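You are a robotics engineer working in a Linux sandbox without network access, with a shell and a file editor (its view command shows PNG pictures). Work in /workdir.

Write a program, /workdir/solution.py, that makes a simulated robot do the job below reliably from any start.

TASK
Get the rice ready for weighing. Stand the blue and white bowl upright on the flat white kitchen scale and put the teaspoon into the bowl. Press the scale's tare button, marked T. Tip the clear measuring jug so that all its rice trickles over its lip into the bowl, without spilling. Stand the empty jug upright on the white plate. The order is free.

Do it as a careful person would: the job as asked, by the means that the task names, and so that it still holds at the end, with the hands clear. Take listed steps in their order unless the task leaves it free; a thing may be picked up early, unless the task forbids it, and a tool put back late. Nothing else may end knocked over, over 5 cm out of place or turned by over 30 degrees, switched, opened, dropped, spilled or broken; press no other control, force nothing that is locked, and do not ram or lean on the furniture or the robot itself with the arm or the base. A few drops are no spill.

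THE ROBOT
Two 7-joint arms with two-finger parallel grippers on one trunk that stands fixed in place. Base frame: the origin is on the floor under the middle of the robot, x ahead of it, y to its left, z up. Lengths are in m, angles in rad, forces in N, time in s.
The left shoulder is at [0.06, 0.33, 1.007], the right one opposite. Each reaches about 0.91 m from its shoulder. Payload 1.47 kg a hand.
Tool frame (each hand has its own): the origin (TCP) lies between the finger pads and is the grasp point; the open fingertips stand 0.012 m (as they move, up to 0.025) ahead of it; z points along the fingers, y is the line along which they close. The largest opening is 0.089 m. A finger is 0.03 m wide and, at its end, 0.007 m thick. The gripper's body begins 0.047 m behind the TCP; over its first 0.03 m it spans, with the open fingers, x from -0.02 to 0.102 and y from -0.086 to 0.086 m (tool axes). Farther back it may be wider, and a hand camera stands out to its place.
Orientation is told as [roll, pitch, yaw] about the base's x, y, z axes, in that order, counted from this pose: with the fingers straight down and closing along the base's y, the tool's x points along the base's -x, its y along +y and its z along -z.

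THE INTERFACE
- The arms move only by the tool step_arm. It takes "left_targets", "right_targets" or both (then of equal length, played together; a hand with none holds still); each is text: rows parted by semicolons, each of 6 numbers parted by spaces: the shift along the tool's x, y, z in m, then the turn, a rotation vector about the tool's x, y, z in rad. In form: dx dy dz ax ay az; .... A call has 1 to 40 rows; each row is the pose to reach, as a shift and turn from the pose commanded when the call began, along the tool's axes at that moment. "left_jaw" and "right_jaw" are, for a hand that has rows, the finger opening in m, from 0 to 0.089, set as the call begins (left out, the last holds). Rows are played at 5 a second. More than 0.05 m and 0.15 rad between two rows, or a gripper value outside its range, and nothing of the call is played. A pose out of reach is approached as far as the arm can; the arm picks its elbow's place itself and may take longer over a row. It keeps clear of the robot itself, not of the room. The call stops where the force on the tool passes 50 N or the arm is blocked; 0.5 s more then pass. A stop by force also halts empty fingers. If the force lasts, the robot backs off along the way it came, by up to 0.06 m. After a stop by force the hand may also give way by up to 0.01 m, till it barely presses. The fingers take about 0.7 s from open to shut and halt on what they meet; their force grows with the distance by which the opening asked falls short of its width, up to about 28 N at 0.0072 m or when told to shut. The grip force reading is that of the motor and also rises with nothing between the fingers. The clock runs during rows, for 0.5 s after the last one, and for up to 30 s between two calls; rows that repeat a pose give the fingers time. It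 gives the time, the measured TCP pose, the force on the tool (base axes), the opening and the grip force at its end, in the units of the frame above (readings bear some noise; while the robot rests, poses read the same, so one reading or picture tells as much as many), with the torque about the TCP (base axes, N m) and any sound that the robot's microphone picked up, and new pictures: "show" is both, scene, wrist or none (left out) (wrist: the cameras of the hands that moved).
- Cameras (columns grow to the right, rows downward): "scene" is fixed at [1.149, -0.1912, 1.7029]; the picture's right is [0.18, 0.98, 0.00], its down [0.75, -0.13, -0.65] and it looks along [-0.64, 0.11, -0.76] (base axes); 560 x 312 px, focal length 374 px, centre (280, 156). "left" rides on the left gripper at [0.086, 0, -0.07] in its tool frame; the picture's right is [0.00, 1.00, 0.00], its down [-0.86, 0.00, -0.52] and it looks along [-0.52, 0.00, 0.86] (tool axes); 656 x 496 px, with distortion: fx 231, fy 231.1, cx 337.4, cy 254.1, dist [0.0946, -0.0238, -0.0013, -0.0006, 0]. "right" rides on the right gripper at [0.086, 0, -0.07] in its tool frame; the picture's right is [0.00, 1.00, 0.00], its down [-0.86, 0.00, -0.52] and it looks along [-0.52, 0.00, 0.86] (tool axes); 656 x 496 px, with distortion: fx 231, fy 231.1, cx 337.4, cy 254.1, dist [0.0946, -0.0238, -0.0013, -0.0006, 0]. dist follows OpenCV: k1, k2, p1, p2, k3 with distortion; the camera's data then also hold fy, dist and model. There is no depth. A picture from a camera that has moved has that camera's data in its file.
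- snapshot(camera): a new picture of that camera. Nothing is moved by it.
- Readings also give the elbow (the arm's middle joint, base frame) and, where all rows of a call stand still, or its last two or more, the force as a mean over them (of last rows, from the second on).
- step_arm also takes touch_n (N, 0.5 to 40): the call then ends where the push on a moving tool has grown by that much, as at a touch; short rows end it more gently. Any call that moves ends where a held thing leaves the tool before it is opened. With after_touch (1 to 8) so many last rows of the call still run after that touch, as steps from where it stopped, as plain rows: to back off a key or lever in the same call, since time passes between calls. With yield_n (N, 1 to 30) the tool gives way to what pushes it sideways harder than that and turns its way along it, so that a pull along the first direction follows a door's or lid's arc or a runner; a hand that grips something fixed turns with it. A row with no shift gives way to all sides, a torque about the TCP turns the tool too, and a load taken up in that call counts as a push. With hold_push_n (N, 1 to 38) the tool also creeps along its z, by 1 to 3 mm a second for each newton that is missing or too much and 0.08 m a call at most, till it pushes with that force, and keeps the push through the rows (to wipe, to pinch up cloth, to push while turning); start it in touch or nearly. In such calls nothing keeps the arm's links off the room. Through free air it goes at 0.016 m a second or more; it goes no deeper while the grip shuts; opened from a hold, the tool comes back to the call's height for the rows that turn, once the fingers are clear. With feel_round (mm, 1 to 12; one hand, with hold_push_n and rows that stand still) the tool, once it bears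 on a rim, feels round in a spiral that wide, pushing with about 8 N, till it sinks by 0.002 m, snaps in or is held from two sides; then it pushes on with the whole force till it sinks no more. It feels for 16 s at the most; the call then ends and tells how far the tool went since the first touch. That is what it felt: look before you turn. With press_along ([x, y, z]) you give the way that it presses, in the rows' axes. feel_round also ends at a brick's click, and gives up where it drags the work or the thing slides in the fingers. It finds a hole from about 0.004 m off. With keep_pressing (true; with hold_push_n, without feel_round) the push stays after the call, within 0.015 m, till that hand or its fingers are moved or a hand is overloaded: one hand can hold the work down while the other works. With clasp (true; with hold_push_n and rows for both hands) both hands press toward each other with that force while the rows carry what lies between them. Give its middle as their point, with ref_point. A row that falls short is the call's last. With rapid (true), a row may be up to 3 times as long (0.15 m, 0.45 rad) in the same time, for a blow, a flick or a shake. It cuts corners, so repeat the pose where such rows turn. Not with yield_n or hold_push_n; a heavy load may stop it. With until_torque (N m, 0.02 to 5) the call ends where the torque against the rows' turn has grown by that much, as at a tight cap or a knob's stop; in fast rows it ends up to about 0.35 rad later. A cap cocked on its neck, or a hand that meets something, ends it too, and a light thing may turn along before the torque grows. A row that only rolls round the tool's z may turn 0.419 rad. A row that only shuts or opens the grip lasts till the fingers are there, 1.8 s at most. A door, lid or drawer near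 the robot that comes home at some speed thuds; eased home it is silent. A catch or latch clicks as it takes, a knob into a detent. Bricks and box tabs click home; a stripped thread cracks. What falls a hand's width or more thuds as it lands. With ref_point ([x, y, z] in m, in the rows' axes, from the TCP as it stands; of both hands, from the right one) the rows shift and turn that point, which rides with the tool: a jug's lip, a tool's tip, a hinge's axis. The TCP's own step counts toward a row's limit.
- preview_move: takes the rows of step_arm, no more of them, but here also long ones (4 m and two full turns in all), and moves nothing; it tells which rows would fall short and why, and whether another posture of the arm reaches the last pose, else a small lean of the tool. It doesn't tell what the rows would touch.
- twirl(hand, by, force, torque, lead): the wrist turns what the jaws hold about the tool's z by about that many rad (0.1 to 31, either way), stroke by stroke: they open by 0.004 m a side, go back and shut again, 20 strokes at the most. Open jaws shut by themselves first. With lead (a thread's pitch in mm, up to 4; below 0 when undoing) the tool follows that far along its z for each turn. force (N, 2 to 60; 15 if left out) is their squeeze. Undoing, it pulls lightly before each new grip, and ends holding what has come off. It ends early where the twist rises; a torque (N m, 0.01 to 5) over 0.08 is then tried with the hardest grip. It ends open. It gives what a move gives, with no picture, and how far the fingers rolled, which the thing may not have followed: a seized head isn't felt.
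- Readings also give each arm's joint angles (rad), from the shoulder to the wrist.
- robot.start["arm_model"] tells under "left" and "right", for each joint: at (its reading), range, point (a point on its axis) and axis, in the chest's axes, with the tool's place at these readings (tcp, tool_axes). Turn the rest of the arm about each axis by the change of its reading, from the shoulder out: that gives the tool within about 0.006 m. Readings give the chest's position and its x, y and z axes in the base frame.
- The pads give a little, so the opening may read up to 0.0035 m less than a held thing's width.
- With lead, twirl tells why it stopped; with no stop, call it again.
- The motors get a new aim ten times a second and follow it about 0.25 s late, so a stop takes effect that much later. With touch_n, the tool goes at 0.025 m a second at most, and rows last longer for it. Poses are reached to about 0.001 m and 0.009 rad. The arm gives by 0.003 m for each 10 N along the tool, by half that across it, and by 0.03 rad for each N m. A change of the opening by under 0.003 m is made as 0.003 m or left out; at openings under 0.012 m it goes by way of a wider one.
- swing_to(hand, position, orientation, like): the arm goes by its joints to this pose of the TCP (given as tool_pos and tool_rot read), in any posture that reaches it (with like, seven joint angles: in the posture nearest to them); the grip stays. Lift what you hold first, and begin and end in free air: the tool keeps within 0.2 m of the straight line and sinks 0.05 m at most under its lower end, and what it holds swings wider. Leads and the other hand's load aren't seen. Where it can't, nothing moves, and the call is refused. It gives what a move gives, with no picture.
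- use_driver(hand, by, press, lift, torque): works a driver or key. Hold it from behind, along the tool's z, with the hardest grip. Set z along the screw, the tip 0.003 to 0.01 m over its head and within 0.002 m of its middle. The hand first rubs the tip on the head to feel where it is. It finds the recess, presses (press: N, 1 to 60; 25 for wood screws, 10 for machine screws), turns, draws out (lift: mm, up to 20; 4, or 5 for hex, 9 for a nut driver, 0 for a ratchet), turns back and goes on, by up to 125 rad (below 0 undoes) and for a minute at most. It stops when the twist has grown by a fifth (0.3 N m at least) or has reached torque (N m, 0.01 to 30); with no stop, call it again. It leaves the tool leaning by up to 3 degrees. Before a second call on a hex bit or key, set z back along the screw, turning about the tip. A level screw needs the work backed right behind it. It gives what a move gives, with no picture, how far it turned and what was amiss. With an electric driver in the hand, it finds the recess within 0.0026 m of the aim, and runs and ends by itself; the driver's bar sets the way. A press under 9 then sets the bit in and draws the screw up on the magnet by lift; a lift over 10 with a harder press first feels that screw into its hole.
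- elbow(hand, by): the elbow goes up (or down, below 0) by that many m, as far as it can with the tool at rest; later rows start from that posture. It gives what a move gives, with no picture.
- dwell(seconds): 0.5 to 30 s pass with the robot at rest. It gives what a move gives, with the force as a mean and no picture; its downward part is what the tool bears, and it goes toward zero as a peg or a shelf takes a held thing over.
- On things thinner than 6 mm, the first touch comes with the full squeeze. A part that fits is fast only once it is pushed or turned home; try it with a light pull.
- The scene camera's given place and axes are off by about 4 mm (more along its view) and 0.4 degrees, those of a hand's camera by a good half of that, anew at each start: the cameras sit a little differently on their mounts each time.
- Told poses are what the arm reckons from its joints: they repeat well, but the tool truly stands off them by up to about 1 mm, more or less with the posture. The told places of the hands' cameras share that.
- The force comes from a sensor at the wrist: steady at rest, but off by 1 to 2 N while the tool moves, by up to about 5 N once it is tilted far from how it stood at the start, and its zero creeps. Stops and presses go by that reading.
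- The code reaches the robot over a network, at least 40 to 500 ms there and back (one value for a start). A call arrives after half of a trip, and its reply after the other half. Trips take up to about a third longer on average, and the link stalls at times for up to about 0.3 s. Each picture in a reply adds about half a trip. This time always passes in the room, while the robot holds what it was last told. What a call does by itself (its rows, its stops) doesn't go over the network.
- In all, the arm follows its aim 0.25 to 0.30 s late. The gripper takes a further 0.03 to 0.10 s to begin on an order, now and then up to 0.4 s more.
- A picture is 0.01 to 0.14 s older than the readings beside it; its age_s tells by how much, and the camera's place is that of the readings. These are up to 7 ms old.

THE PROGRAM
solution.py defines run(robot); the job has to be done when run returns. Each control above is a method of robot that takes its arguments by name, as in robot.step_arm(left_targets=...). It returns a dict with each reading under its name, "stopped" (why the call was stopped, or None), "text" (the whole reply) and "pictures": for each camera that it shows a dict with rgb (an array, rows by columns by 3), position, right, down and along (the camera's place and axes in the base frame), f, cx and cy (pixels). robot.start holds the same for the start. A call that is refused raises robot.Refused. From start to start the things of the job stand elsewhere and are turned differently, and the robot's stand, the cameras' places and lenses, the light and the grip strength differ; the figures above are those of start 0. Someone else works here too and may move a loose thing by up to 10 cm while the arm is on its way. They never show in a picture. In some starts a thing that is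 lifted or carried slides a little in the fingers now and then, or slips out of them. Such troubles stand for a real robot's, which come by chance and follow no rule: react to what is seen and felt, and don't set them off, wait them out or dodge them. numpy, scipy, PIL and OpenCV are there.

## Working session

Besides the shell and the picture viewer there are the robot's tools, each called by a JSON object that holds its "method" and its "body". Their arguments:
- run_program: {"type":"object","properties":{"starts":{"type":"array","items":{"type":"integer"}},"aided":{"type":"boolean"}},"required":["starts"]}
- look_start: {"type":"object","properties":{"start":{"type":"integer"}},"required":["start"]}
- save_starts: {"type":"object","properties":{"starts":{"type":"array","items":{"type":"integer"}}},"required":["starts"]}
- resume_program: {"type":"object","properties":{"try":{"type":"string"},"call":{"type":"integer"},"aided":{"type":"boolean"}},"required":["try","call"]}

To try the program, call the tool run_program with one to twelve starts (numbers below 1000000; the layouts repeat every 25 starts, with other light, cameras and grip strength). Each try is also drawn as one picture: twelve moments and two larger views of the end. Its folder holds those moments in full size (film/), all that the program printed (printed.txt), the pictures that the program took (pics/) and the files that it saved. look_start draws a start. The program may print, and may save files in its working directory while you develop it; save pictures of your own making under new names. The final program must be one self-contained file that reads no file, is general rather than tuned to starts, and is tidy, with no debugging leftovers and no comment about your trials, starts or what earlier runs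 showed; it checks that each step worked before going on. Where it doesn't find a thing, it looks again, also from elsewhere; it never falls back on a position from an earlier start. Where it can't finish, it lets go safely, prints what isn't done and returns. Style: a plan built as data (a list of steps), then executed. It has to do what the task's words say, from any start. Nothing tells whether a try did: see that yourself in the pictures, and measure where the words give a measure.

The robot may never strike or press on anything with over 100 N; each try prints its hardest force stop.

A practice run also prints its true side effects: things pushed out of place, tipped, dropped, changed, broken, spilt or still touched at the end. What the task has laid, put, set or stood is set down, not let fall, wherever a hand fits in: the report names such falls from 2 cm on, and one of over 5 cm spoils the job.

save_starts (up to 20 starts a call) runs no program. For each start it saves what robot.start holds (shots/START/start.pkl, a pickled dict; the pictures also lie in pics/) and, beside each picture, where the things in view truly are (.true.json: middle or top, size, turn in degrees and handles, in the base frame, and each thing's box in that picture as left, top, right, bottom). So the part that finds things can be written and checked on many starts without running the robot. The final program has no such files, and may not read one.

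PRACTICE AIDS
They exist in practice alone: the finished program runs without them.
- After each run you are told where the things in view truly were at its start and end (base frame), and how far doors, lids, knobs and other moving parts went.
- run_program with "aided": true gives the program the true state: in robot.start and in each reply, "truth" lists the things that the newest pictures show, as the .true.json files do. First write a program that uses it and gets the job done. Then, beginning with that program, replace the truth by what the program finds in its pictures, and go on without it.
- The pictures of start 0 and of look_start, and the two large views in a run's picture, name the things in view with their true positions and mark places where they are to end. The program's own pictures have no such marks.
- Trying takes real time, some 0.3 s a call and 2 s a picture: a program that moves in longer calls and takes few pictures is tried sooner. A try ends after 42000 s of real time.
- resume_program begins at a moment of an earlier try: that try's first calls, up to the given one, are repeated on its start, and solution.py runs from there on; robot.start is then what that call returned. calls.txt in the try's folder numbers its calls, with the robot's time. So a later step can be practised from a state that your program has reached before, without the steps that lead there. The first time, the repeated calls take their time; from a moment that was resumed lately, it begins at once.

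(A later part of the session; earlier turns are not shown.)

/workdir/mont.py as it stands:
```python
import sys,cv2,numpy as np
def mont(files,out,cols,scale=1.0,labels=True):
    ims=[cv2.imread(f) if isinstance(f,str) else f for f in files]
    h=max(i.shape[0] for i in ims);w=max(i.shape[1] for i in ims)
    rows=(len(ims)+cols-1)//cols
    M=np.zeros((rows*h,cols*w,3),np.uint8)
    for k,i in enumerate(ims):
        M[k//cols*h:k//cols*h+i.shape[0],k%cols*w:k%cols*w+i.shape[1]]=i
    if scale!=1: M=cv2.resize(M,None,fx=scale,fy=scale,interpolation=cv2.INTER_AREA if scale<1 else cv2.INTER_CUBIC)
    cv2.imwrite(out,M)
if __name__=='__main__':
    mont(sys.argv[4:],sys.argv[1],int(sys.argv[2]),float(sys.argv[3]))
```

```bash
cd /workdir; ls -R runs | head -70; cat runs/003_start2/calls.txt; grep -vE '^chest' runs/003_start2/printed.txt | head -60; grep -E 'refused|stop|sound' runs/003_start2/printed.txt | grep -v dict_keys
```

```text
runs:
003_start2

runs/003_start2:
calls.txt
ex1.pkl
film
film.png
pics
printed.txt
solution.py

runs/003_start2/film:
00_0s.png
01_7s.png
02_7s.png
03_15s.png
04_15s.png
05_21s.png
06_21s.png
07_26s.png
08_26s.png
09_32s.png
10_32s.png
11_33s.png

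runs/003_start2/pics:
000_left.json
000_left.png
000_right.json
000_right.png
000_scene.json
000_scene.png
002_right.json
002_right.png
005_right.json
005_right.png
007_right.json
007_right.png
009_right.json
009_right.png
012_right.json
012_right.png
014_right.json
014_right.png
017_left.json
017_left.png
019_left.json
019_left.png
022_left.json
022_left.png
024_left.json
024_left.png
027_left.json
027_left.png
1 3.4 s swing_to
2 3.4 s snapshot
3 6.8 s swing_to
4 6.8 s snapshot
5 7.9 s swing_to
6 8.0 s snapshot
7 10.1 s swing_to
8 10.2 s snapshot
9 15.3 s swing_to
10 15.3 s snapshot
11 18.2 s swing_to
12 18.3 s snapshot
13 21.2 s swing_to
14 21.2 s snapshot
15 23.8 s swing_to
16 23.9 s snapshot
17 26.4 s swing_to
18 26.5 s snapshot
19 28.1 s swing_to
20 28.2 s snapshot
21 32.4 s swing_to
22 32.5 s snapshot
23 32.6 s preview_move
24 32.7 s preview_move
[{'name': 'cereal bowl', 'centre': [0.524, 0.483, 0.794], 'size': [0.15, 0.148, 0.068], 'yaw': -122.0, 'tilt': 0, 'foot_top_z': [0.76, 0.828]}, {'name': 'kitchen scale pan', 'top': [0.652, 0.07, 0.778], 'size': [0.146, 0.14], 'yaw': 90.0}, {'name': 'teaspoon', 'centre': [0.503, 0.109, 0.767], 'size': [0.14, 0.029, 0.014], 'yaw': 75.0, 'tilt': 0, 'foot_top_z': [0.76, 0.774], 'handles': [[0.498, 0.09, 0.767]]}, {'name': 'kitchen scale tare button', 'centre': [0.756, 0.125, 0.779], 'handles': [[0.756, 0.125, 0.781]], 'moves': 'slides', 'axis': [0.0, 0.0, -1.0], 'now': -0.0, 'shut_open': [0.0, 0.002]}, {'name': 'measuring jug', 'centre': [0.635, -0.15, 0.832], 'size': [0.173, 0.12, 0.145], 'yaw': 180.0, 'tilt': 0, 'foot_top_z': [0.76, 0.905], 'handles': [[0.555, -0.15, 0.84]]}, {'name': 'side plate', 'centre': [0.617, -0.375, 0.77], 'size': [0.2, 0.197, 0.02], 'yaw': 160.0, 'tilt': 0, 'foot_top_z': [0.76, 0.78]}]
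t: 3.4
left_tool_pos: [0.2898, 0.2638, 1.1818]
left_tool_rot: [0.003, -0.003, -0.009]
left_ft_force: [0.2, 0.0, 0.1]
left_torque: [-0.01, 0.04, 0.0]
left_finger_gap: 0.0888
left_gripper_force: 0.1
left_joint angles: [1.155, -0.826, -0.398, 1.99, -0.312, 1.922, -2.382]
left_elbow: [0.0051, 0.505, 1.2409]
right_tool_pos: [0.5996, -0.1637, 0.9874]
right_tool_rot: [-0.002, 0.548, -2.794]
right_ft_force: [-0.2, 0.1, 0.1]
right_torque: [-0.03, 0.0, 0.0]
right_finger_gap: 0.0888
right_gripper_force: 0.1
right_joint angles: [0.398, -0.007, -0.101, 2.217, 0.075, 0.386, -0.113]
right_elbow: [0.1079, -0.3159, 1.3]
taken dict_keys(['stopped', 'text', 'taken', 'truth', 'pictures'])
t: 6.8
left_tool_pos: [0.2899, 0.2637, 1.1818]
left_tool_rot: [0.003, -0.003, -0.009]
left_ft_force: [0.2, -0.2, 0.0]
left_torque: [0.02, 0.03, 0.01]
left_finger_gap: 0.0888
left_gripper_force: 0.1
left_joint angles: [1.155, -0.826, -0.398, 1.99, -0.312, 1.922, -2.382]
left_elbow: [0.0051, 0.505, 1.2409]
right_tool_pos: [0.6354, -0.2861, 0.9159]
right_tool_rot: [-0.007, 1.33, -1.58]
right_ft_force: [-0.2, 0.0, 0.0]
right_torque: [-0.04, -0.03, -0.01]
right_finger_gap: 0.0888
right_gripper_force: 0.1
right_joint angles: [-0.311, 0.752, -0.038, 1.513, 1.189, 1.682, -2.33]
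right_elbow: [0.2861, -0.4051, 1.1851]
taken dict_keys(['stopped', 'text', 'taken', 'truth', 'pictures'])
t: 7.9
left_tool_pos: [0.2898, 0.2638, 1.1818]
left_tool_rot: [0.003, -0.005, -0.009]
left_ft_force: [-0.1, 0.1, 0.0]
left_torque: [-0.01, -0.01, 0.0]
left_finger_gap: 0.0888
left_gripper_force: 0.1
left_joint angles: [1.155, -0.826, -0.398, 1.99, -0.312, 1.92, -2.382]
left_elbow: [0.0051, 0.505, 1.2409]
right_tool_pos: [0.6348, -0.2835, 0.8755]
right_tool_rot: [0.023, 1.539, -1.545]
right_ft_force: [-0.1, 0.0, 0.0]
right_torque: [-0.05, -0.02, -0.02]
right_finger_gap: 0.0888
right_gripper_force: 0.0
right_joint angles: [-0.466, 0.956, 0.154, 1.433, 1.185, 1.719, -2.396]
right_elbow: [0.3041, -0.4441, 1.1331]
taken dict_keys(['stopped', 'text', 'taken', 'truth', 'pictures'])
t: 10.1
left_tool_pos: [0.2897, 0.2637, 1.1818]
left_tool_rot: [0.003, -0.003, -0.009]
left_ft_force: [-0.2, -0.2, 0.2]
left_torque: [0.04, -0.03, 0.0]
{'stopped': None, 'text': 'left hand would fall short: row 2 (row 2: joint 7 at its end (1 is at the shoulder); short by 0.068 m and 0.0 rad; no clear posture reaches the last pose from here)', 'left hand would fall short': 'row 2 (row 2: joint 7 at its end (1 is at the shoulder); short by 0.068 m and 0.0 rad; no clear posture reaches the last pose from here)', 'truth': [{'name': 'cereal bowl', 'centre': [0.524, 0.483, 0.794], 'size': [0.15, 0.148, 0.068], 'yaw': -122.0, 'tilt': 0, 'foot_top_z': [0.76, 0.828]}, {'name': 'kitchen scale pan', 'top': [0.652, 0.07, 0.778], 'size': [0.146, 0.14], 'yaw': 90.0}, {'name': 'teaspoon', 'centre': [0.525, 0.099, 0.767], 'size': [0.14, 0.029, 0.014], 'yaw': 88.0, 'tilt': 18, 'foot_top_z': [0.756, 0.779], 'handles': [[0.524, 0.08, 0.767]]}, {'name': 'kitchen scale tare button', 'centre': [0.756, 0.125, 0.779],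 'handles': [[0.756, 0.125, 0.781]], 'moves': 'slides', 'axis': [0.0, 0.0, -1.0], 'now': -0.0, 'shut_open': [0.0, 0.002]}, {'name': 'measuring jug', 'centre': [0.635, -0.15, 0.832], 'size': [0.173, 0.12, 0.145], 'yaw': 180.0, 'tilt': 0, 'foot_top_z': [0.76, 0.905], 'handles': [[0.555, -0.15, 0.84]]}, {'name': 'side plate', 'centre': [0.617, -0.375, 0.77], 'size': [0.2, 0.197, 0.02], 'yaw': 160.0, 'tilt': 0, 'foot_top_z': [0.76, 0.78]}], 'pictures': {}}
{'stopped': None, 'text': 'every row is in reach', 'every row is in reach': '', 'truth': [{'name': 'cereal bowl', 'centre': [0.524, 0.483, 0.794], 'size': [0.15, 0.148, 0.068], 'yaw': -122.0, 'tilt': 0, 'foot_top_z': [0.76, 0.828]}, {'name': 'kitchen scale pan', 'top': [0.652, 0.07, 0.778], 'size': [0.146, 0.14], 'yaw': 90.0}, {'name': 'teaspoon', 'centre': [0.525, 0.099, 0.767], 'size': [0.14, 0.029, 0.014], 'yaw': 88.0, 'tilt': 18, 'foot_top_z': [0.756, 0.779], 'handles': [[0.524, 0.08, 0.767]]}, {'name': 'kitchen scale tare button', 'centre': [0.756, 0.125, 0.779], 'handles': [[0.756, 0.125, 0.781]], 'moves': 'slides', 'axis': [0.0, 0.0, -1.0], 'now': -0.0, 'shut_open': [0.0, 0.002]}, {'name': 'measuring jug', 'centre': [0.635, -0.15, 0.832], 'size': [0.173, 0.12, 0.145], 'yaw': 180.0, 'tilt': 0, 'foot_top_z': [0.76, 0.905], 'handles': [[0.555, -0.15, 0.84]]}, {'name': 'side plate', 'centre': [0.617, -0.375, 0.77], 'size': [0.2, 0.197, 0.02], 'yaw': 160.0, 'tilt': 0, 'foot_top_z': [0.76, 0.78]}], 'pictures': {}}
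```

```bash
cd /workdir; python3 mont.py v/a.png 3 1 runs/003_start2/pics/0{02,05,07,09,12,14}_right.png; python3 mont.py v/b.png 3 1 runs/003_start2/pics/0{17,19,22,24,27}_left.png runs/003_start2/film/03*
```

```text
(no output)
```

View /workdir/v/a.png

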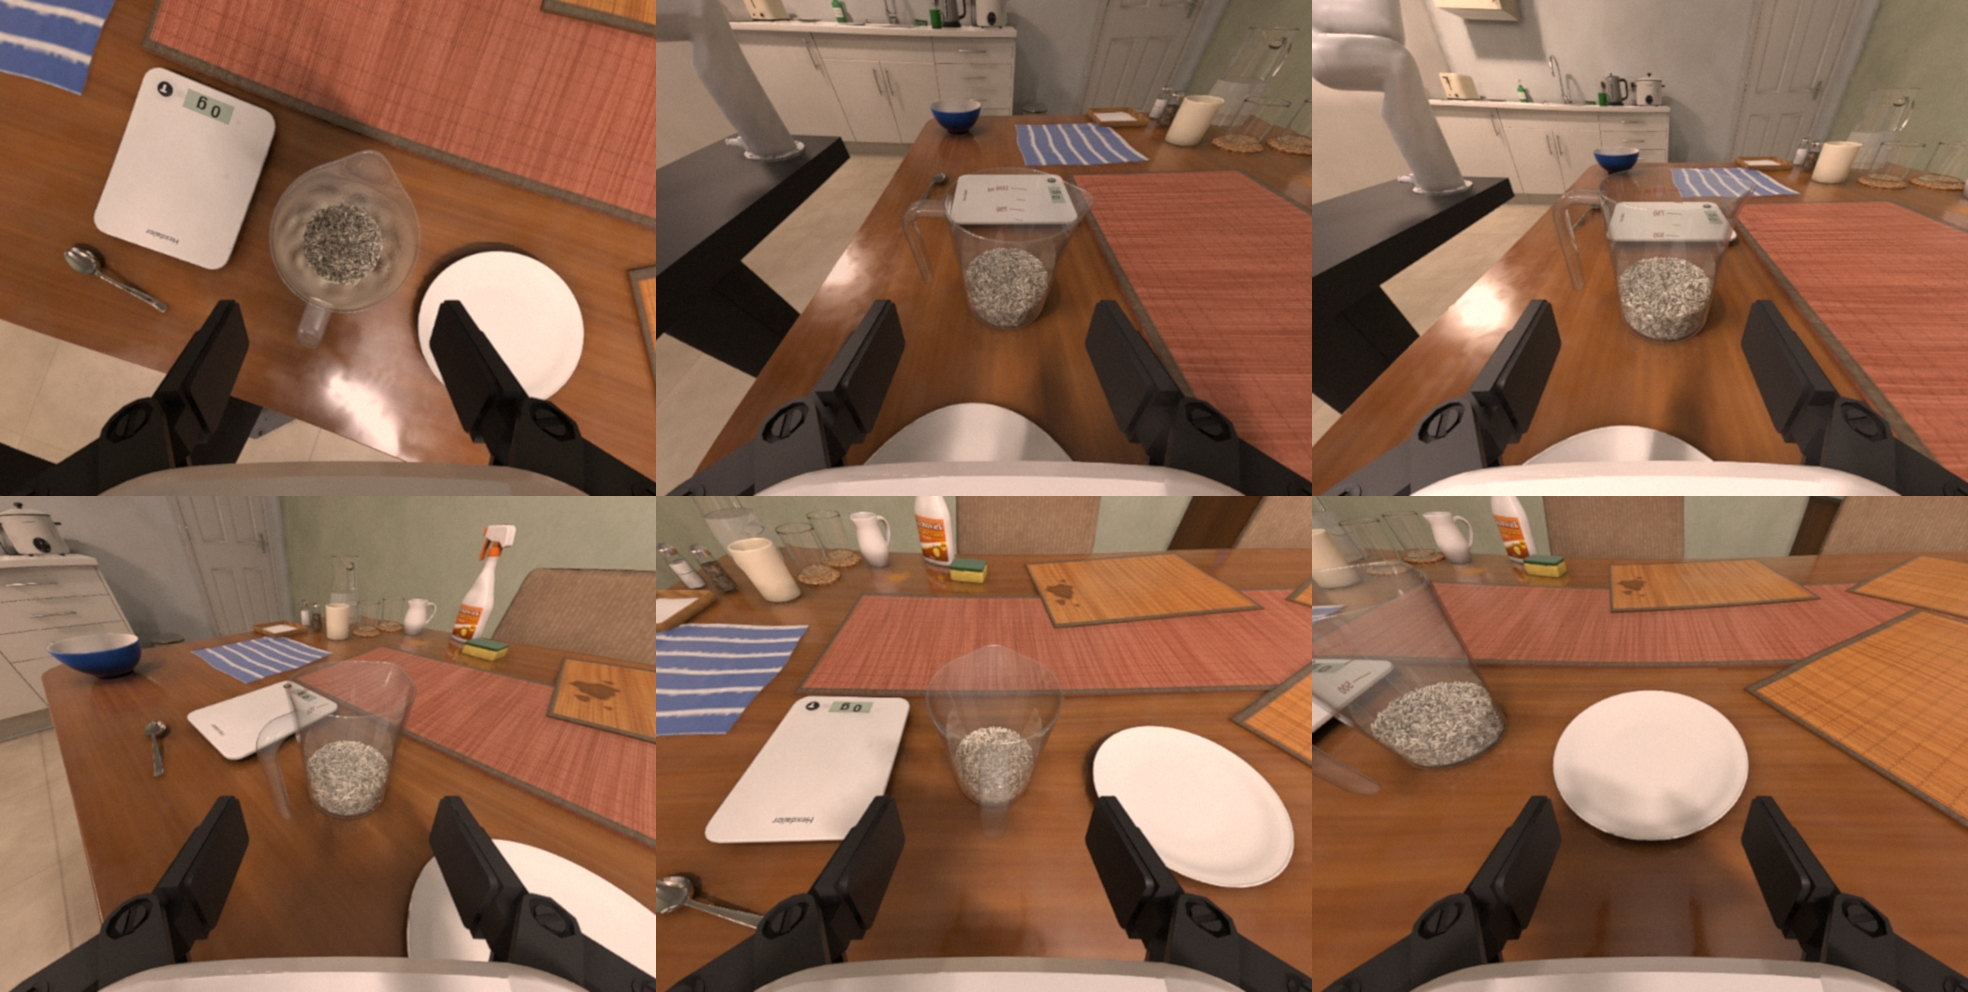

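View /workdir/v/b.png

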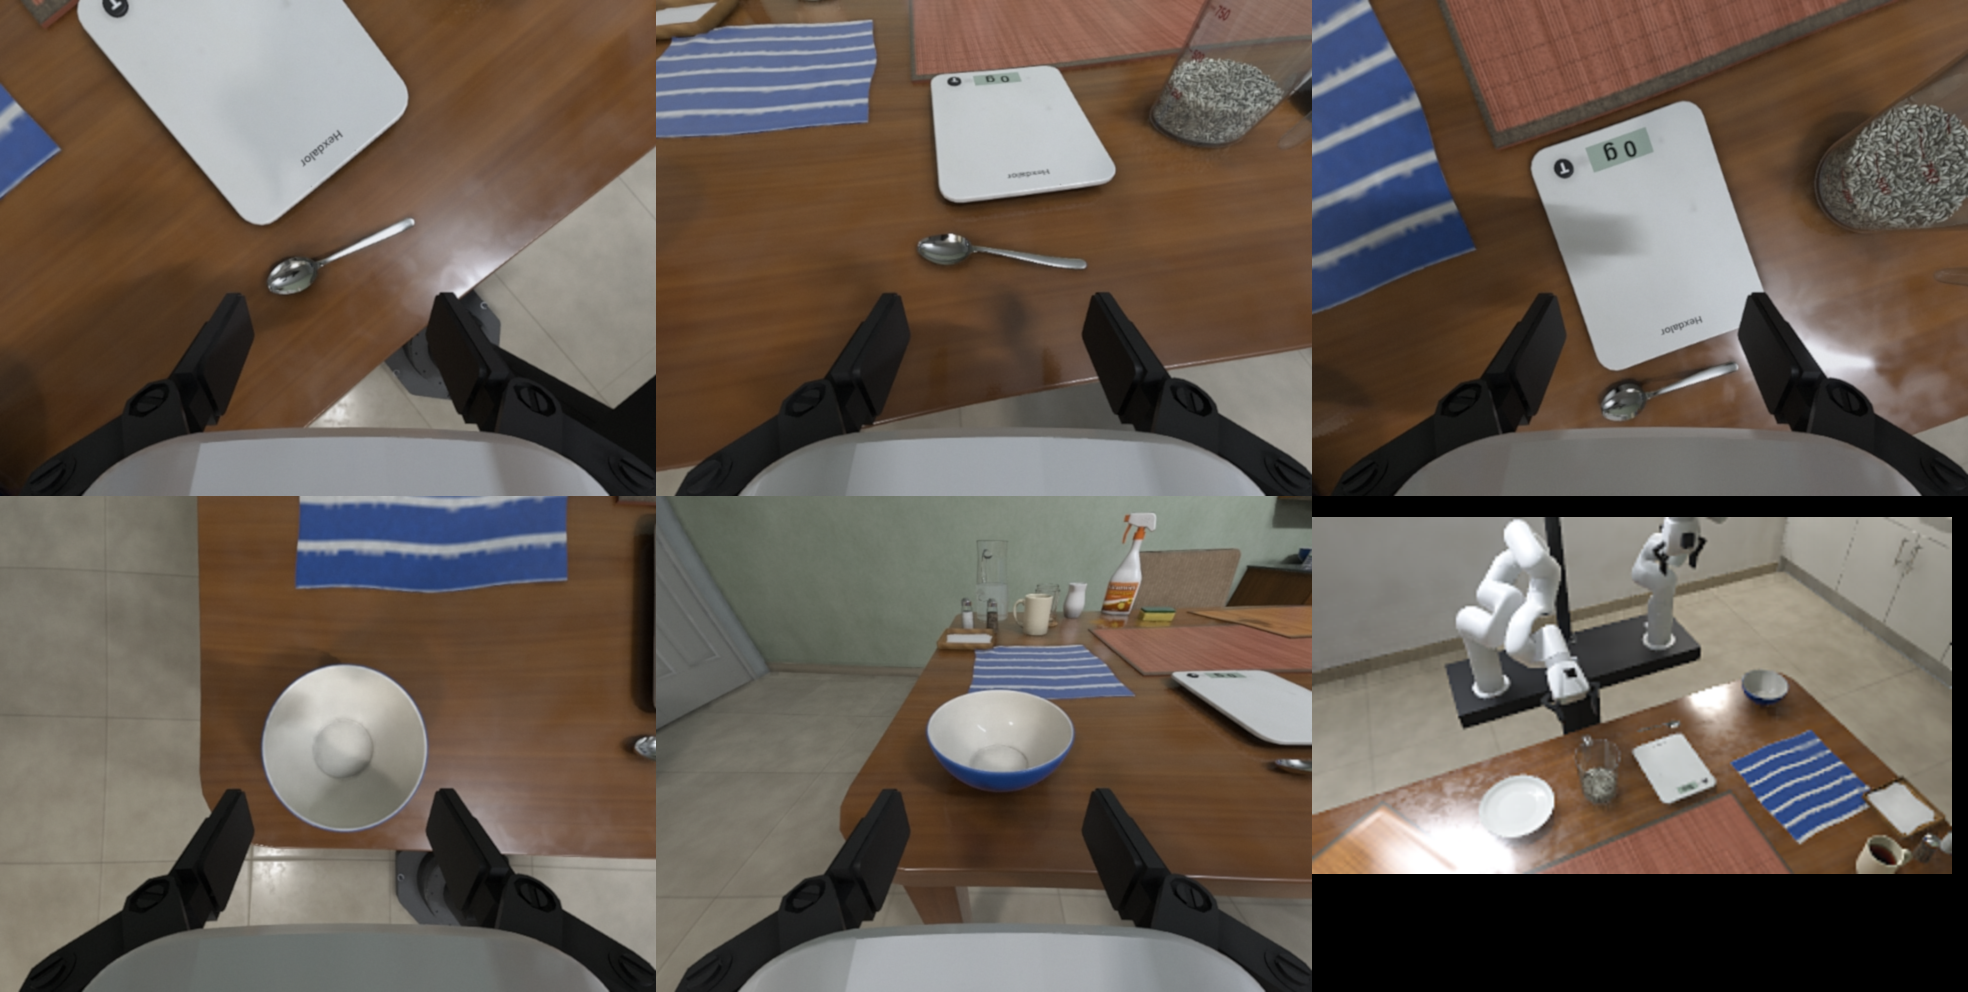

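```bash
cd /workdir; cat > geo.py <<'E'
import numpy as np, cv2, pickle
def project(pic,P):
    P=np.asarray(P,float)-pic['position']
    z=np.maximum(P@pic['along'],1e-6); x=P@pic['right']/z; y=P@pic['down']/z
    if 'dist' in pic:
        k1,k2,p1,p2,k3=pic['dist']; r2=np.minimum(x*x+y*y,4.0)
        g=1+k1*r2+k2*r2*r2+k3*r2**3
        x,y=x*g+2*p1*x*y+p2*(r2+2*x*x), y*g+p1*(r2+2*y*y)+2*p2*x*y
    return np.stack([pic['cx']+pic['f']*x,pic['cy']+pic.get('fy',pic['f'])*y],-1)
def ortho(pic,o,a,b,ra,rb,res=.00025,grid=.01):
    u=np.arange(*ra,res);v=np.arange(*rb,res)[::-1]
    U,V=np.meshgrid(u,v)
    P=np.array(o)+U[...,None]*np.array(a)+V[...,None]*np.array(b)
    m=project(pic,P).astype(np.float32)
    im=cv2.remap(np.ascontiguousarray(pic['rgb'][...,::-1]),m[...,0],m[...,1],cv2.INTER_CUBIC)
    lo,hi=np.percentile(im,(1,90)); im=np.clip((im-lo)*255/(hi-lo),0,255).astype(np.uint8)
    if grid:
      for x in np.arange(np.ceil(ra[0]/grid),ra[1]/grid):
        for y in np.arange(np.ceil(rb[0]/grid),rb[1]/grid):
            p=(int((x*grid-ra[0])/res),int((rb[1]-y*grid)/res))
            cv2.circle(im,p,2 if x%5==0 and y%5==0 else 1,(0,255,0),-1)
            if x%5==0 and y%5==0: cv2.putText(im,f'{int(x)},{int(y)}',p,0,.4,(255,255,0))
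    return im
E
python3 -c "
from geo import *
from mont import mont
o=pickle.load(open('runs/003_start2/ex1.pkl','rb'))
P=[list(r['pictures'].values())[0] for r in o]
ims=[ortho(P[0],[.65,-.15,.905],[1,0,0],[0,1,0],(-.12,.09),(-.085,.085)),ortho(P[1],[.65,-.15,.76],[1,0,0],[0,0,1],(-.12,.09),(-.01,.16)),ortho(P[2],[.65,-.15,.76],[1,0,0],[0,0,1],(-.12,.09),(-.01,.16)),ortho(P[3],[.524,.483,.76],[1,0,0],[0,0,1],(-.1,.1),(-.03,.13))]
mont(ims,'v/a.png',2)
"
```

```text
(no output)
```

View /workdir/v/a.png

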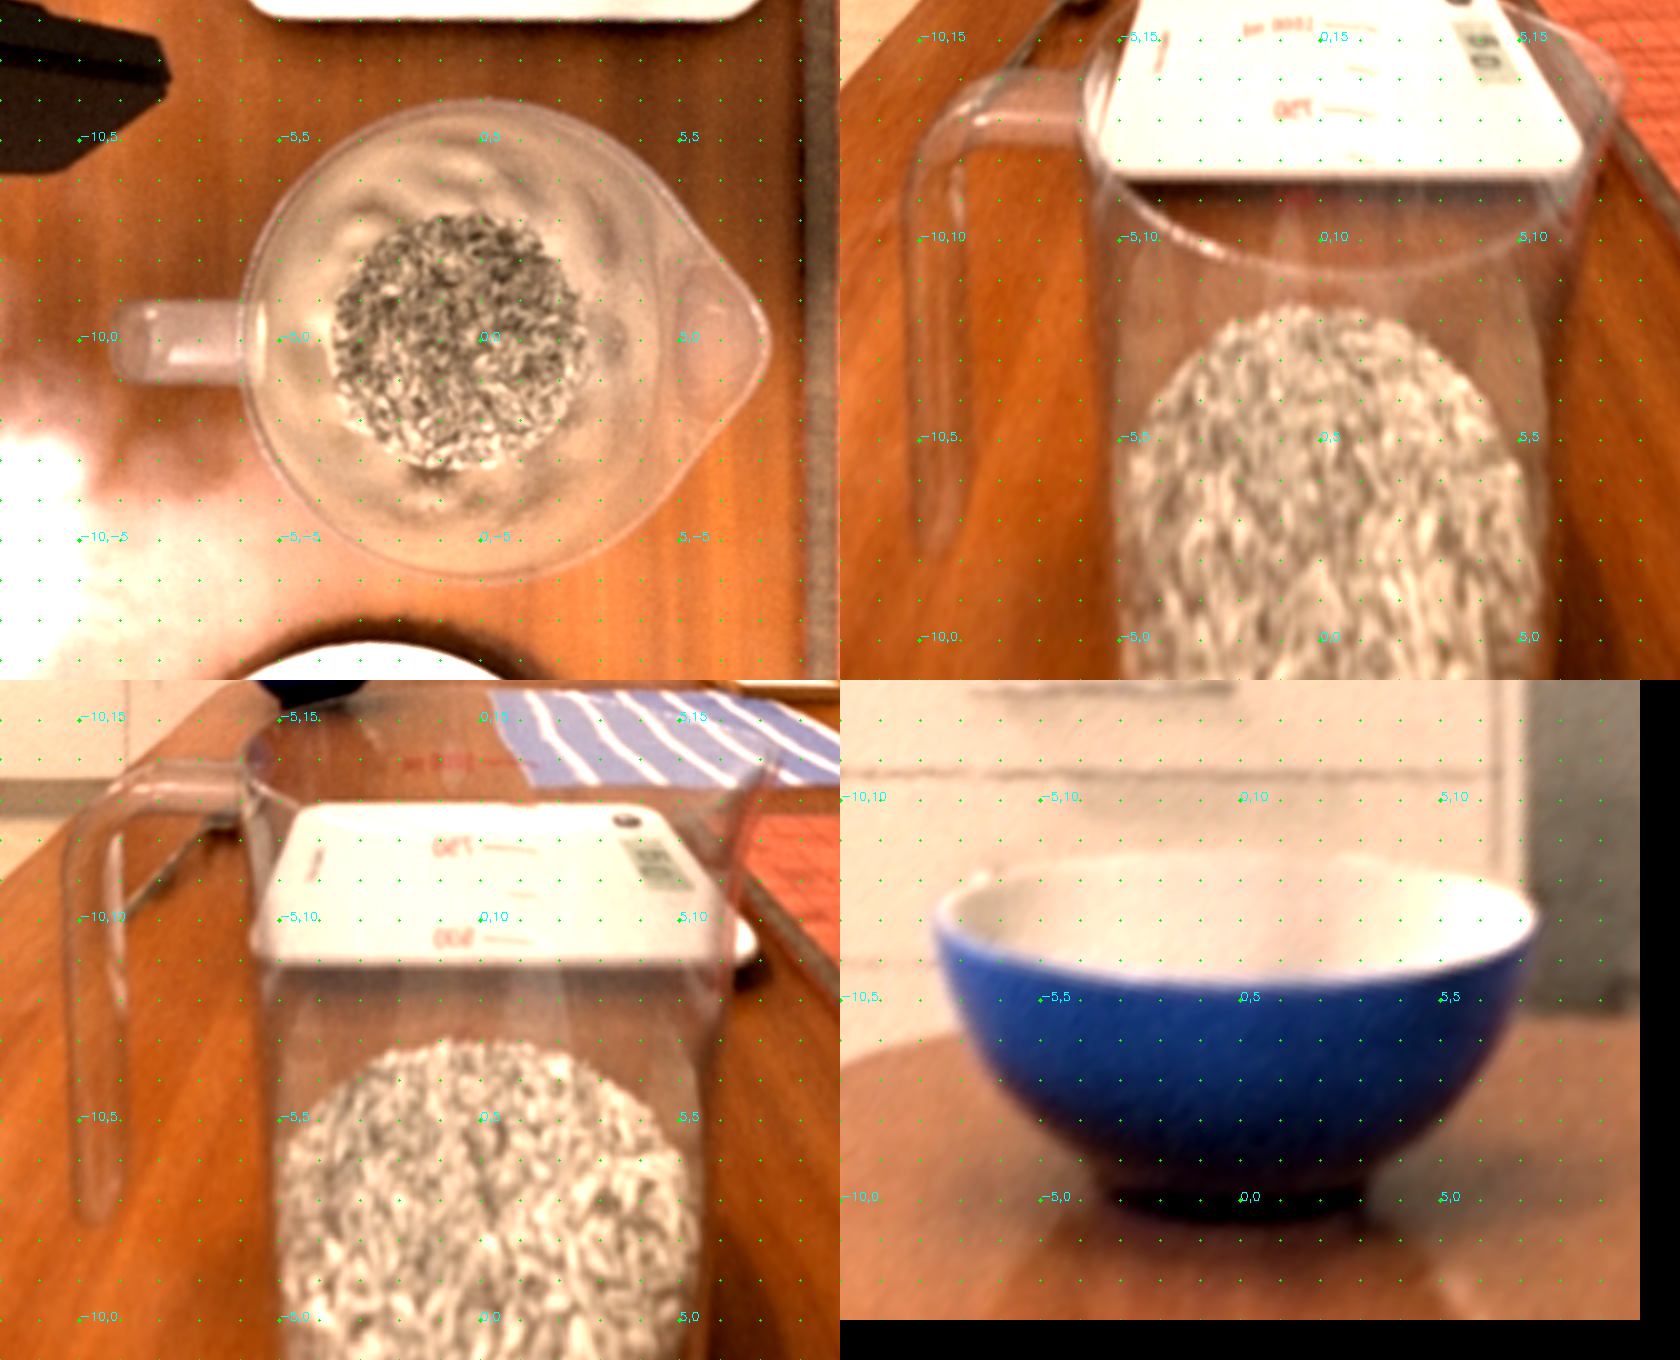

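```bash
cd /workdir; python3 -c "
import pickle
for r in pickle.load(open('runs/003_start2/ex1.pkl','rb')):
    print([ (t['centre'],t['yaw'],t['tilt']) for t in r['truth'] if t['name']=='teaspoon'])
"
cat > exlib.py <<'E'
import numpy as np, pickle
from scipy.spatial.transform import Rotation as Rot
R0=np.diag([-1.,1,-1]); UP=np.array([0,0,1.]); d=np.radians
np.set_printoptions(precision=4,suppress=True)
def rpy(R): return Rot.from_matrix(R@R0).as_euler('xyz').tolist()
def hd(a): return np.array([np.cos(a),np.sin(a),0])
def turn(ax,a): return Rot.from_rotvec(np.array(ax,float)*a).as_matrix()
def pose(p,R=np.eye(3)):
    T=np.eye(4);T[:3,:3]=R;T[:3,3]=p;return T
def aim(az,dip):
    z=hd(az)*np.cos(dip)-UP*np.sin(dip)
    y=np.array([np.sin(az),-np.cos(az),0])
    return np.column_stack([np.cross(y,z),y,z])
def view(target,az,camdip,dist):
    R=aim(az,camdip-np.arctan2(.52,.856))
    along=R@np.array([-.519,0,.855])
    return pose(np.array(target)-dist*along-R@np.array([.086,0,-.07]),R)
inv=np.linalg.inv
class Bot:
    def __init__(s,robot): s.robot=robot; s.st=dict(robot.start); s.T={}; s.log=[]; s.note(robot.start)
    def note(s,r):
        s.st.update(r); s.T.update({t['name']:t for t in r.get('truth',[])})
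        if r.get('pictures'): s.log.append(dict(s.st))
        return r
    def at(s,h): return pose(s.st[h+'_tool_pos'],Rot.from_euler('xyz',s.st[h+'_tool_rot']).as_matrix()@R0)
    def swing(s,h,T,**k): return s.note(s.robot.swing_to(hand=h,position=T[:3,3].tolist(),orientation=rpy(T[:3,:3]),**k))
    def rows(s,base,Ts):
        out=[]
        for T in Ts:
            D=inv(base)@T; out.append(' '.join('%.5f'%v for v in [*D[:3,3],*Rot.from_matrix(D[:3,:3]).as_rotvec()]))
        return '; '.join(out)
    def move(s,h,Ts,v=.2,w=.7,jaw=None,**k):
        base=s.at(h); P=[base]+list(Ts); L=[0]; rv=[]
        for a,b in zip(P,P[1:]):
            rv.append(Rot.from_matrix(a[:3,:3].T@b[:3,:3]).as_rotvec())
            L.append(L[-1]+max(np.linalg.norm(b[:3,3]-a[:3,3])/v,np.linalg.norm(rv[-1])/w,1e-6)*5)
        n=int(np.ceil(L[-1]))+2
        st=np.minimum(1,np.minimum(np.arange(1,n+1),np.arange(n,0,-1))/3); u=np.cumsum(st)/st.sum()*L[-1]
        Q=[]
        for x in u:
            i=min(np.searchsorted(L,x,'right')-1,len(rv)-1); f=(x-L[i])/(L[i+1]-L[i])
            Q.append(pose(P[i][:3,3]*(1-f)+P[i+1][:3,3]*f,P[i][:3,:3]@Rot.from_rotvec(rv[i]*f).as_matrix()))
        for i in range(0,n,40):
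            a={h+'_targets':s.rows(base,Q[i:i+40]),**k}
            if jaw is not None: a[h+'_jaw']=jaw
            r=s.note(s.robot.step_arm(**a)); base=Q[min(i+39,n-1)]
            if r['stopped']: print('STOP',r['stopped']); break
        D=inv(P[-1])@s.at(h); s.err=(np.linalg.norm(D[:3,3]),Rot.from_matrix(D[:3,:3]).magnitude())
        return r
    def jaw(s,h,g,**k): return s.note(s.robot.step_arm(**{h+'_targets':'0 0 0 0 0 0;0 0 0 0 0 0;0 0 0 0 0 0',h+'_jaw':g},**k))
    def snap(s,c): return s.note(s.robot.snapshot(camera=c))
    def say(s,tag,h,name=None):
        t=s.T.get(name,{})
        print(tag,'t',s.st['t'],'err %.4f %.3f'%getattr(s,'err',(0,0)),*[s.st[h+k] for k in('_tool_pos','_ft_force','_torque','_finger_gap','_gripper_force','_joint angles')],'\n     ',{k:v for k,v in t.items() if k not in('name','size','box')},[l for l in s.st['text'].split('\n') if not l.startswith(('t:','left_','right_','chest'))])
    def jug(s):
        t=s.T['measuring jug']; y=d(t['yaw']); c=np.array(t['centre'])-.0148*hd(y); c[2]=t['foot_top_z'][0]
        return pose(c,turn(UP,y+np.pi))
E
cat exlib.py > solution.py; cat >> solution.py <<'E'
def run(robot):
    b=Bot(robot); h='right'; N='measuring jug'
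    J=b.jug()
    b.swing(h,view(J[:3,3]+[0,0,.1],d(20),d(90),.28),like=[.3,0,0,2,0,.6,0]); b.snap(h)
    for beta in (90,45,20,5):
        J=b.jug()
        G=J@pose([-.095,0,.085],aim(d(90-beta),d(20)))@pose([0,0,-.010])
        pre=G@pose([0,0,-.06])
        b.move(h,[pose([0,0,.1])@pre,pre],jaw=.036 if beta>40 else .03,show='wrist'); b.say(f'pre {beta}',h,N)
        b.move(h,[G],v=.05,touch_n=4,show='wrist'); b.say('in',h,N)
        b.jaw(h,0,show='wrist'); b.say('shut',h,N)
        b.move(h,[pose([0,0,.02])@G],v=.05,show='wrist'); b.say('lift',h,N)
        b.note(robot.dwell(seconds=4)); b.snap(h); b.say('dwell',h,N)
        b.move(h,[pose([0,0,-.003])@G],v=.02,touch_n=4,show='wrist'); b.say('down',h,N)
        b.jaw(h,.036 if beta>40 else .03); 
        b.move(h,[pre,pose([0,0,.1])@pre],v=.1,show='wrist'); b.say('out',h,N)
    pickle.dump(b.log,open('log.pkl','wb'))
E
```

```text
[([0.503, 0.109, 0.767], 75.0, 0)]
[([0.503, 0.109, 0.767], 75.0, 0)]
[([0.503, 0.109, 0.767], 75.0, 0)]
[([0.503, 0.109, 0.767], 75.0, 0)]
[([0.503, 0.109, 0.767], 75.0, 0)]
[([0.503, 0.109, 0.767], 75.0, 0)]
[([0.503, 0.109, 0.767], 75.0, 0)]
[([0.503, 0.109, 0.767], 75.0, 0)]
[([0.525, 0.099, 0.767], 88.0, 18)]
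[([0.525, 0.099, 0.767], 88.0, 18)]
[([0.525, 0.099, 0.767], 88.0, 18)]
```

{"method": "run_program", "body": {"starts": [8], "aided": true}}

```text
start 8: the program ran to its end; ended at 87 s after 38 calls; force stops 0; side effects: none; picture: runs/004_start8/film.png
truly, at the start (base frame, m): cereal bowl middle [0.535, 0.523, 0.794], turned -176.0 degrees; kitchen scale pan top [0.652, 0.12, 0.778], turned 90.0 degrees; teaspoon middle [0.458, -0.052, 0.767], turned -22.0 degrees; kitchen scale tare button middle [0.756, 0.175, 0.779], slid to -0.0 (shut 0.0, open 0.002); measuring jug middle [0.635, -0.1, 0.832], turned 180.0 degrees; side plate middle [0.625, -0.324, 0.77], turned 77.0 degrees
truly, at the end (base frame, m): cereal bowl middle [0.535, 0.523, 0.794], turned -176.0 degrees; kitchen scale pan top [0.652, 0.12, 0.778], turned 90.0 degrees; teaspoon middle [0.458, -0.052, 0.767], turned -22.0 degrees; kitchen scale tare button middle [0.756, 0.175, 0.779], slid to -0.0 (shut 0.0, open 0.002); measuring jug middle [0.583, -0.175, 0.832], turned 111.0 degrees; side plate middle [0.621, -0.339, 0.77], turned 88.0 degrees; kitchen scale middle [0.67, 0.12, 0.769], turned 90.0 degrees
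truly, parts that move: kitchen scale tare button slides from 0 (shut) to 2 (open) mm: -0 at the start, -0 to -0 on the way, -0 at the end
 -0.102, 0.84]]} ["right joints allow a turn about the tool's z of: [1.571, -5.934]"]
in t 72.5 err 0.0005 0.005 [0.5456, -0.105, 0.8485] [-0.7, -0.9, 1.2] [0.0, 0.15, 0.08] 0.03 0.1 [2.082, -1.318, -1.813, 2.559, -2.976, 1.103, 1.787] 
      {'centre': [0.585, -0.177, 0.832], 'yaw': 112.0, 'tilt': 0, 'foot_top_z': [0.76, 0.905], 'handles': [[0.555, -0.102, 0.84]]} ["right joints allow a turn about the tool's z of: [1.571, -5.934]"]
shut t 74.2 err 0.0005 0.005 [0.5461, -0.1054, 0.8494] [-0.5, -1.1, 4.0] [-0.58, -0.04, 0.12] 0.0099 27.6 [2.086, -1.309, -1.812, 2.56, -2.971, 1.108, 1.777] 
      {'centre': [0.586, -0.177, 0.833], 'yaw': 112.0, 'tilt': 0, 'foot_top_z': [0.76, 0.906], 'handles': [[0.556, -0.103, 0.841]]} ["right joints allow a turn about the tool's z of: [1.571, -5.934]"]
lift t 75.8 err 0.0009 0.024 [0.5466, -0.1058, 0.868] [-0.5, -1.1, -3.0] [0.33, 0.27, 0.09] 0.0097 28.1 [2.053, -1.314, -1.752, 2.569, -2.908, 1.087, 1.773] 
      {'centre': [0.584, -0.177, 0.847], 'yaw': 111.0, 'tilt': 3, 'foot_top_z': [0.769, 0.925], 'handles': [[0.556, -0.103, 0.859]]} ["right joints allow a turn about the tool's z of: [1.92, -5.934]"]
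dwell t 80.5 err 0.0009 0.024 [0.5463, -0.1055, 0.8679] [-0.4, -1.1, -2.9] [0.33, 0.31, 0.12] 0.0097 27.7 [2.054, -1.312, -1.752, 2.571, -2.909, 1.089, 1.775] 
      {'centre': [0.584, -0.177, 0.847], 'yaw': 111.0, 'tilt': 3, 'foot_top_z': [0.769, 0.925], 'handles': [[0.556, -0.103, 0.859]]} ['taken']
STOP stopped in row 7 (right hand): the force on the tool changed by as much as was asked; the commanded pose now lies on the row's line, as far along as the tool got
down t 82.8 err 0.0074 0.006 [0.546, -0.1055, 0.8528] [-0.6, -1.2, -1.7] [0.12, 0.2, 0.07] 0.0097 27.9 [2.082, -1.312, -1.799, 2.564, -2.958, 1.115, 1.785] 
      {'centre': [0.584, -0.178, 0.834], 'yaw': 110.0, 'tilt': 2, 'foot_top_z': [0.759, 0.91], 'handles': [[0.556, -0.103, 0.844]]} ["right joints allow a turn about the tool's z of: [1.571, -5.934]", "stopped in row 7 (right hand): the force on the tool changed by as much as was asked; the commanded pose now lies on the row's line, as far along as the tool got"]
out t 87.2 err 0.0006 0.006 [0.4921, -0.1225, 0.969] [-0.6, -1.0, 1.1] [0.01, 0.12, 0.1] 0.0304 0.1 [1.796, -1.286, -1.367, 2.773, -2.555, 1.091, 1.609] 
      {'centre': [0.583, -0.175, 0.832], 'yaw': 111.0, 'tilt': 0, 'foot_top_z': [0.76, 0.905], 'handles': [[0.555, -0.1, 0.84]]} ["right joints allow a turn about the tool's z of: [1.92, -5.934]"]
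```

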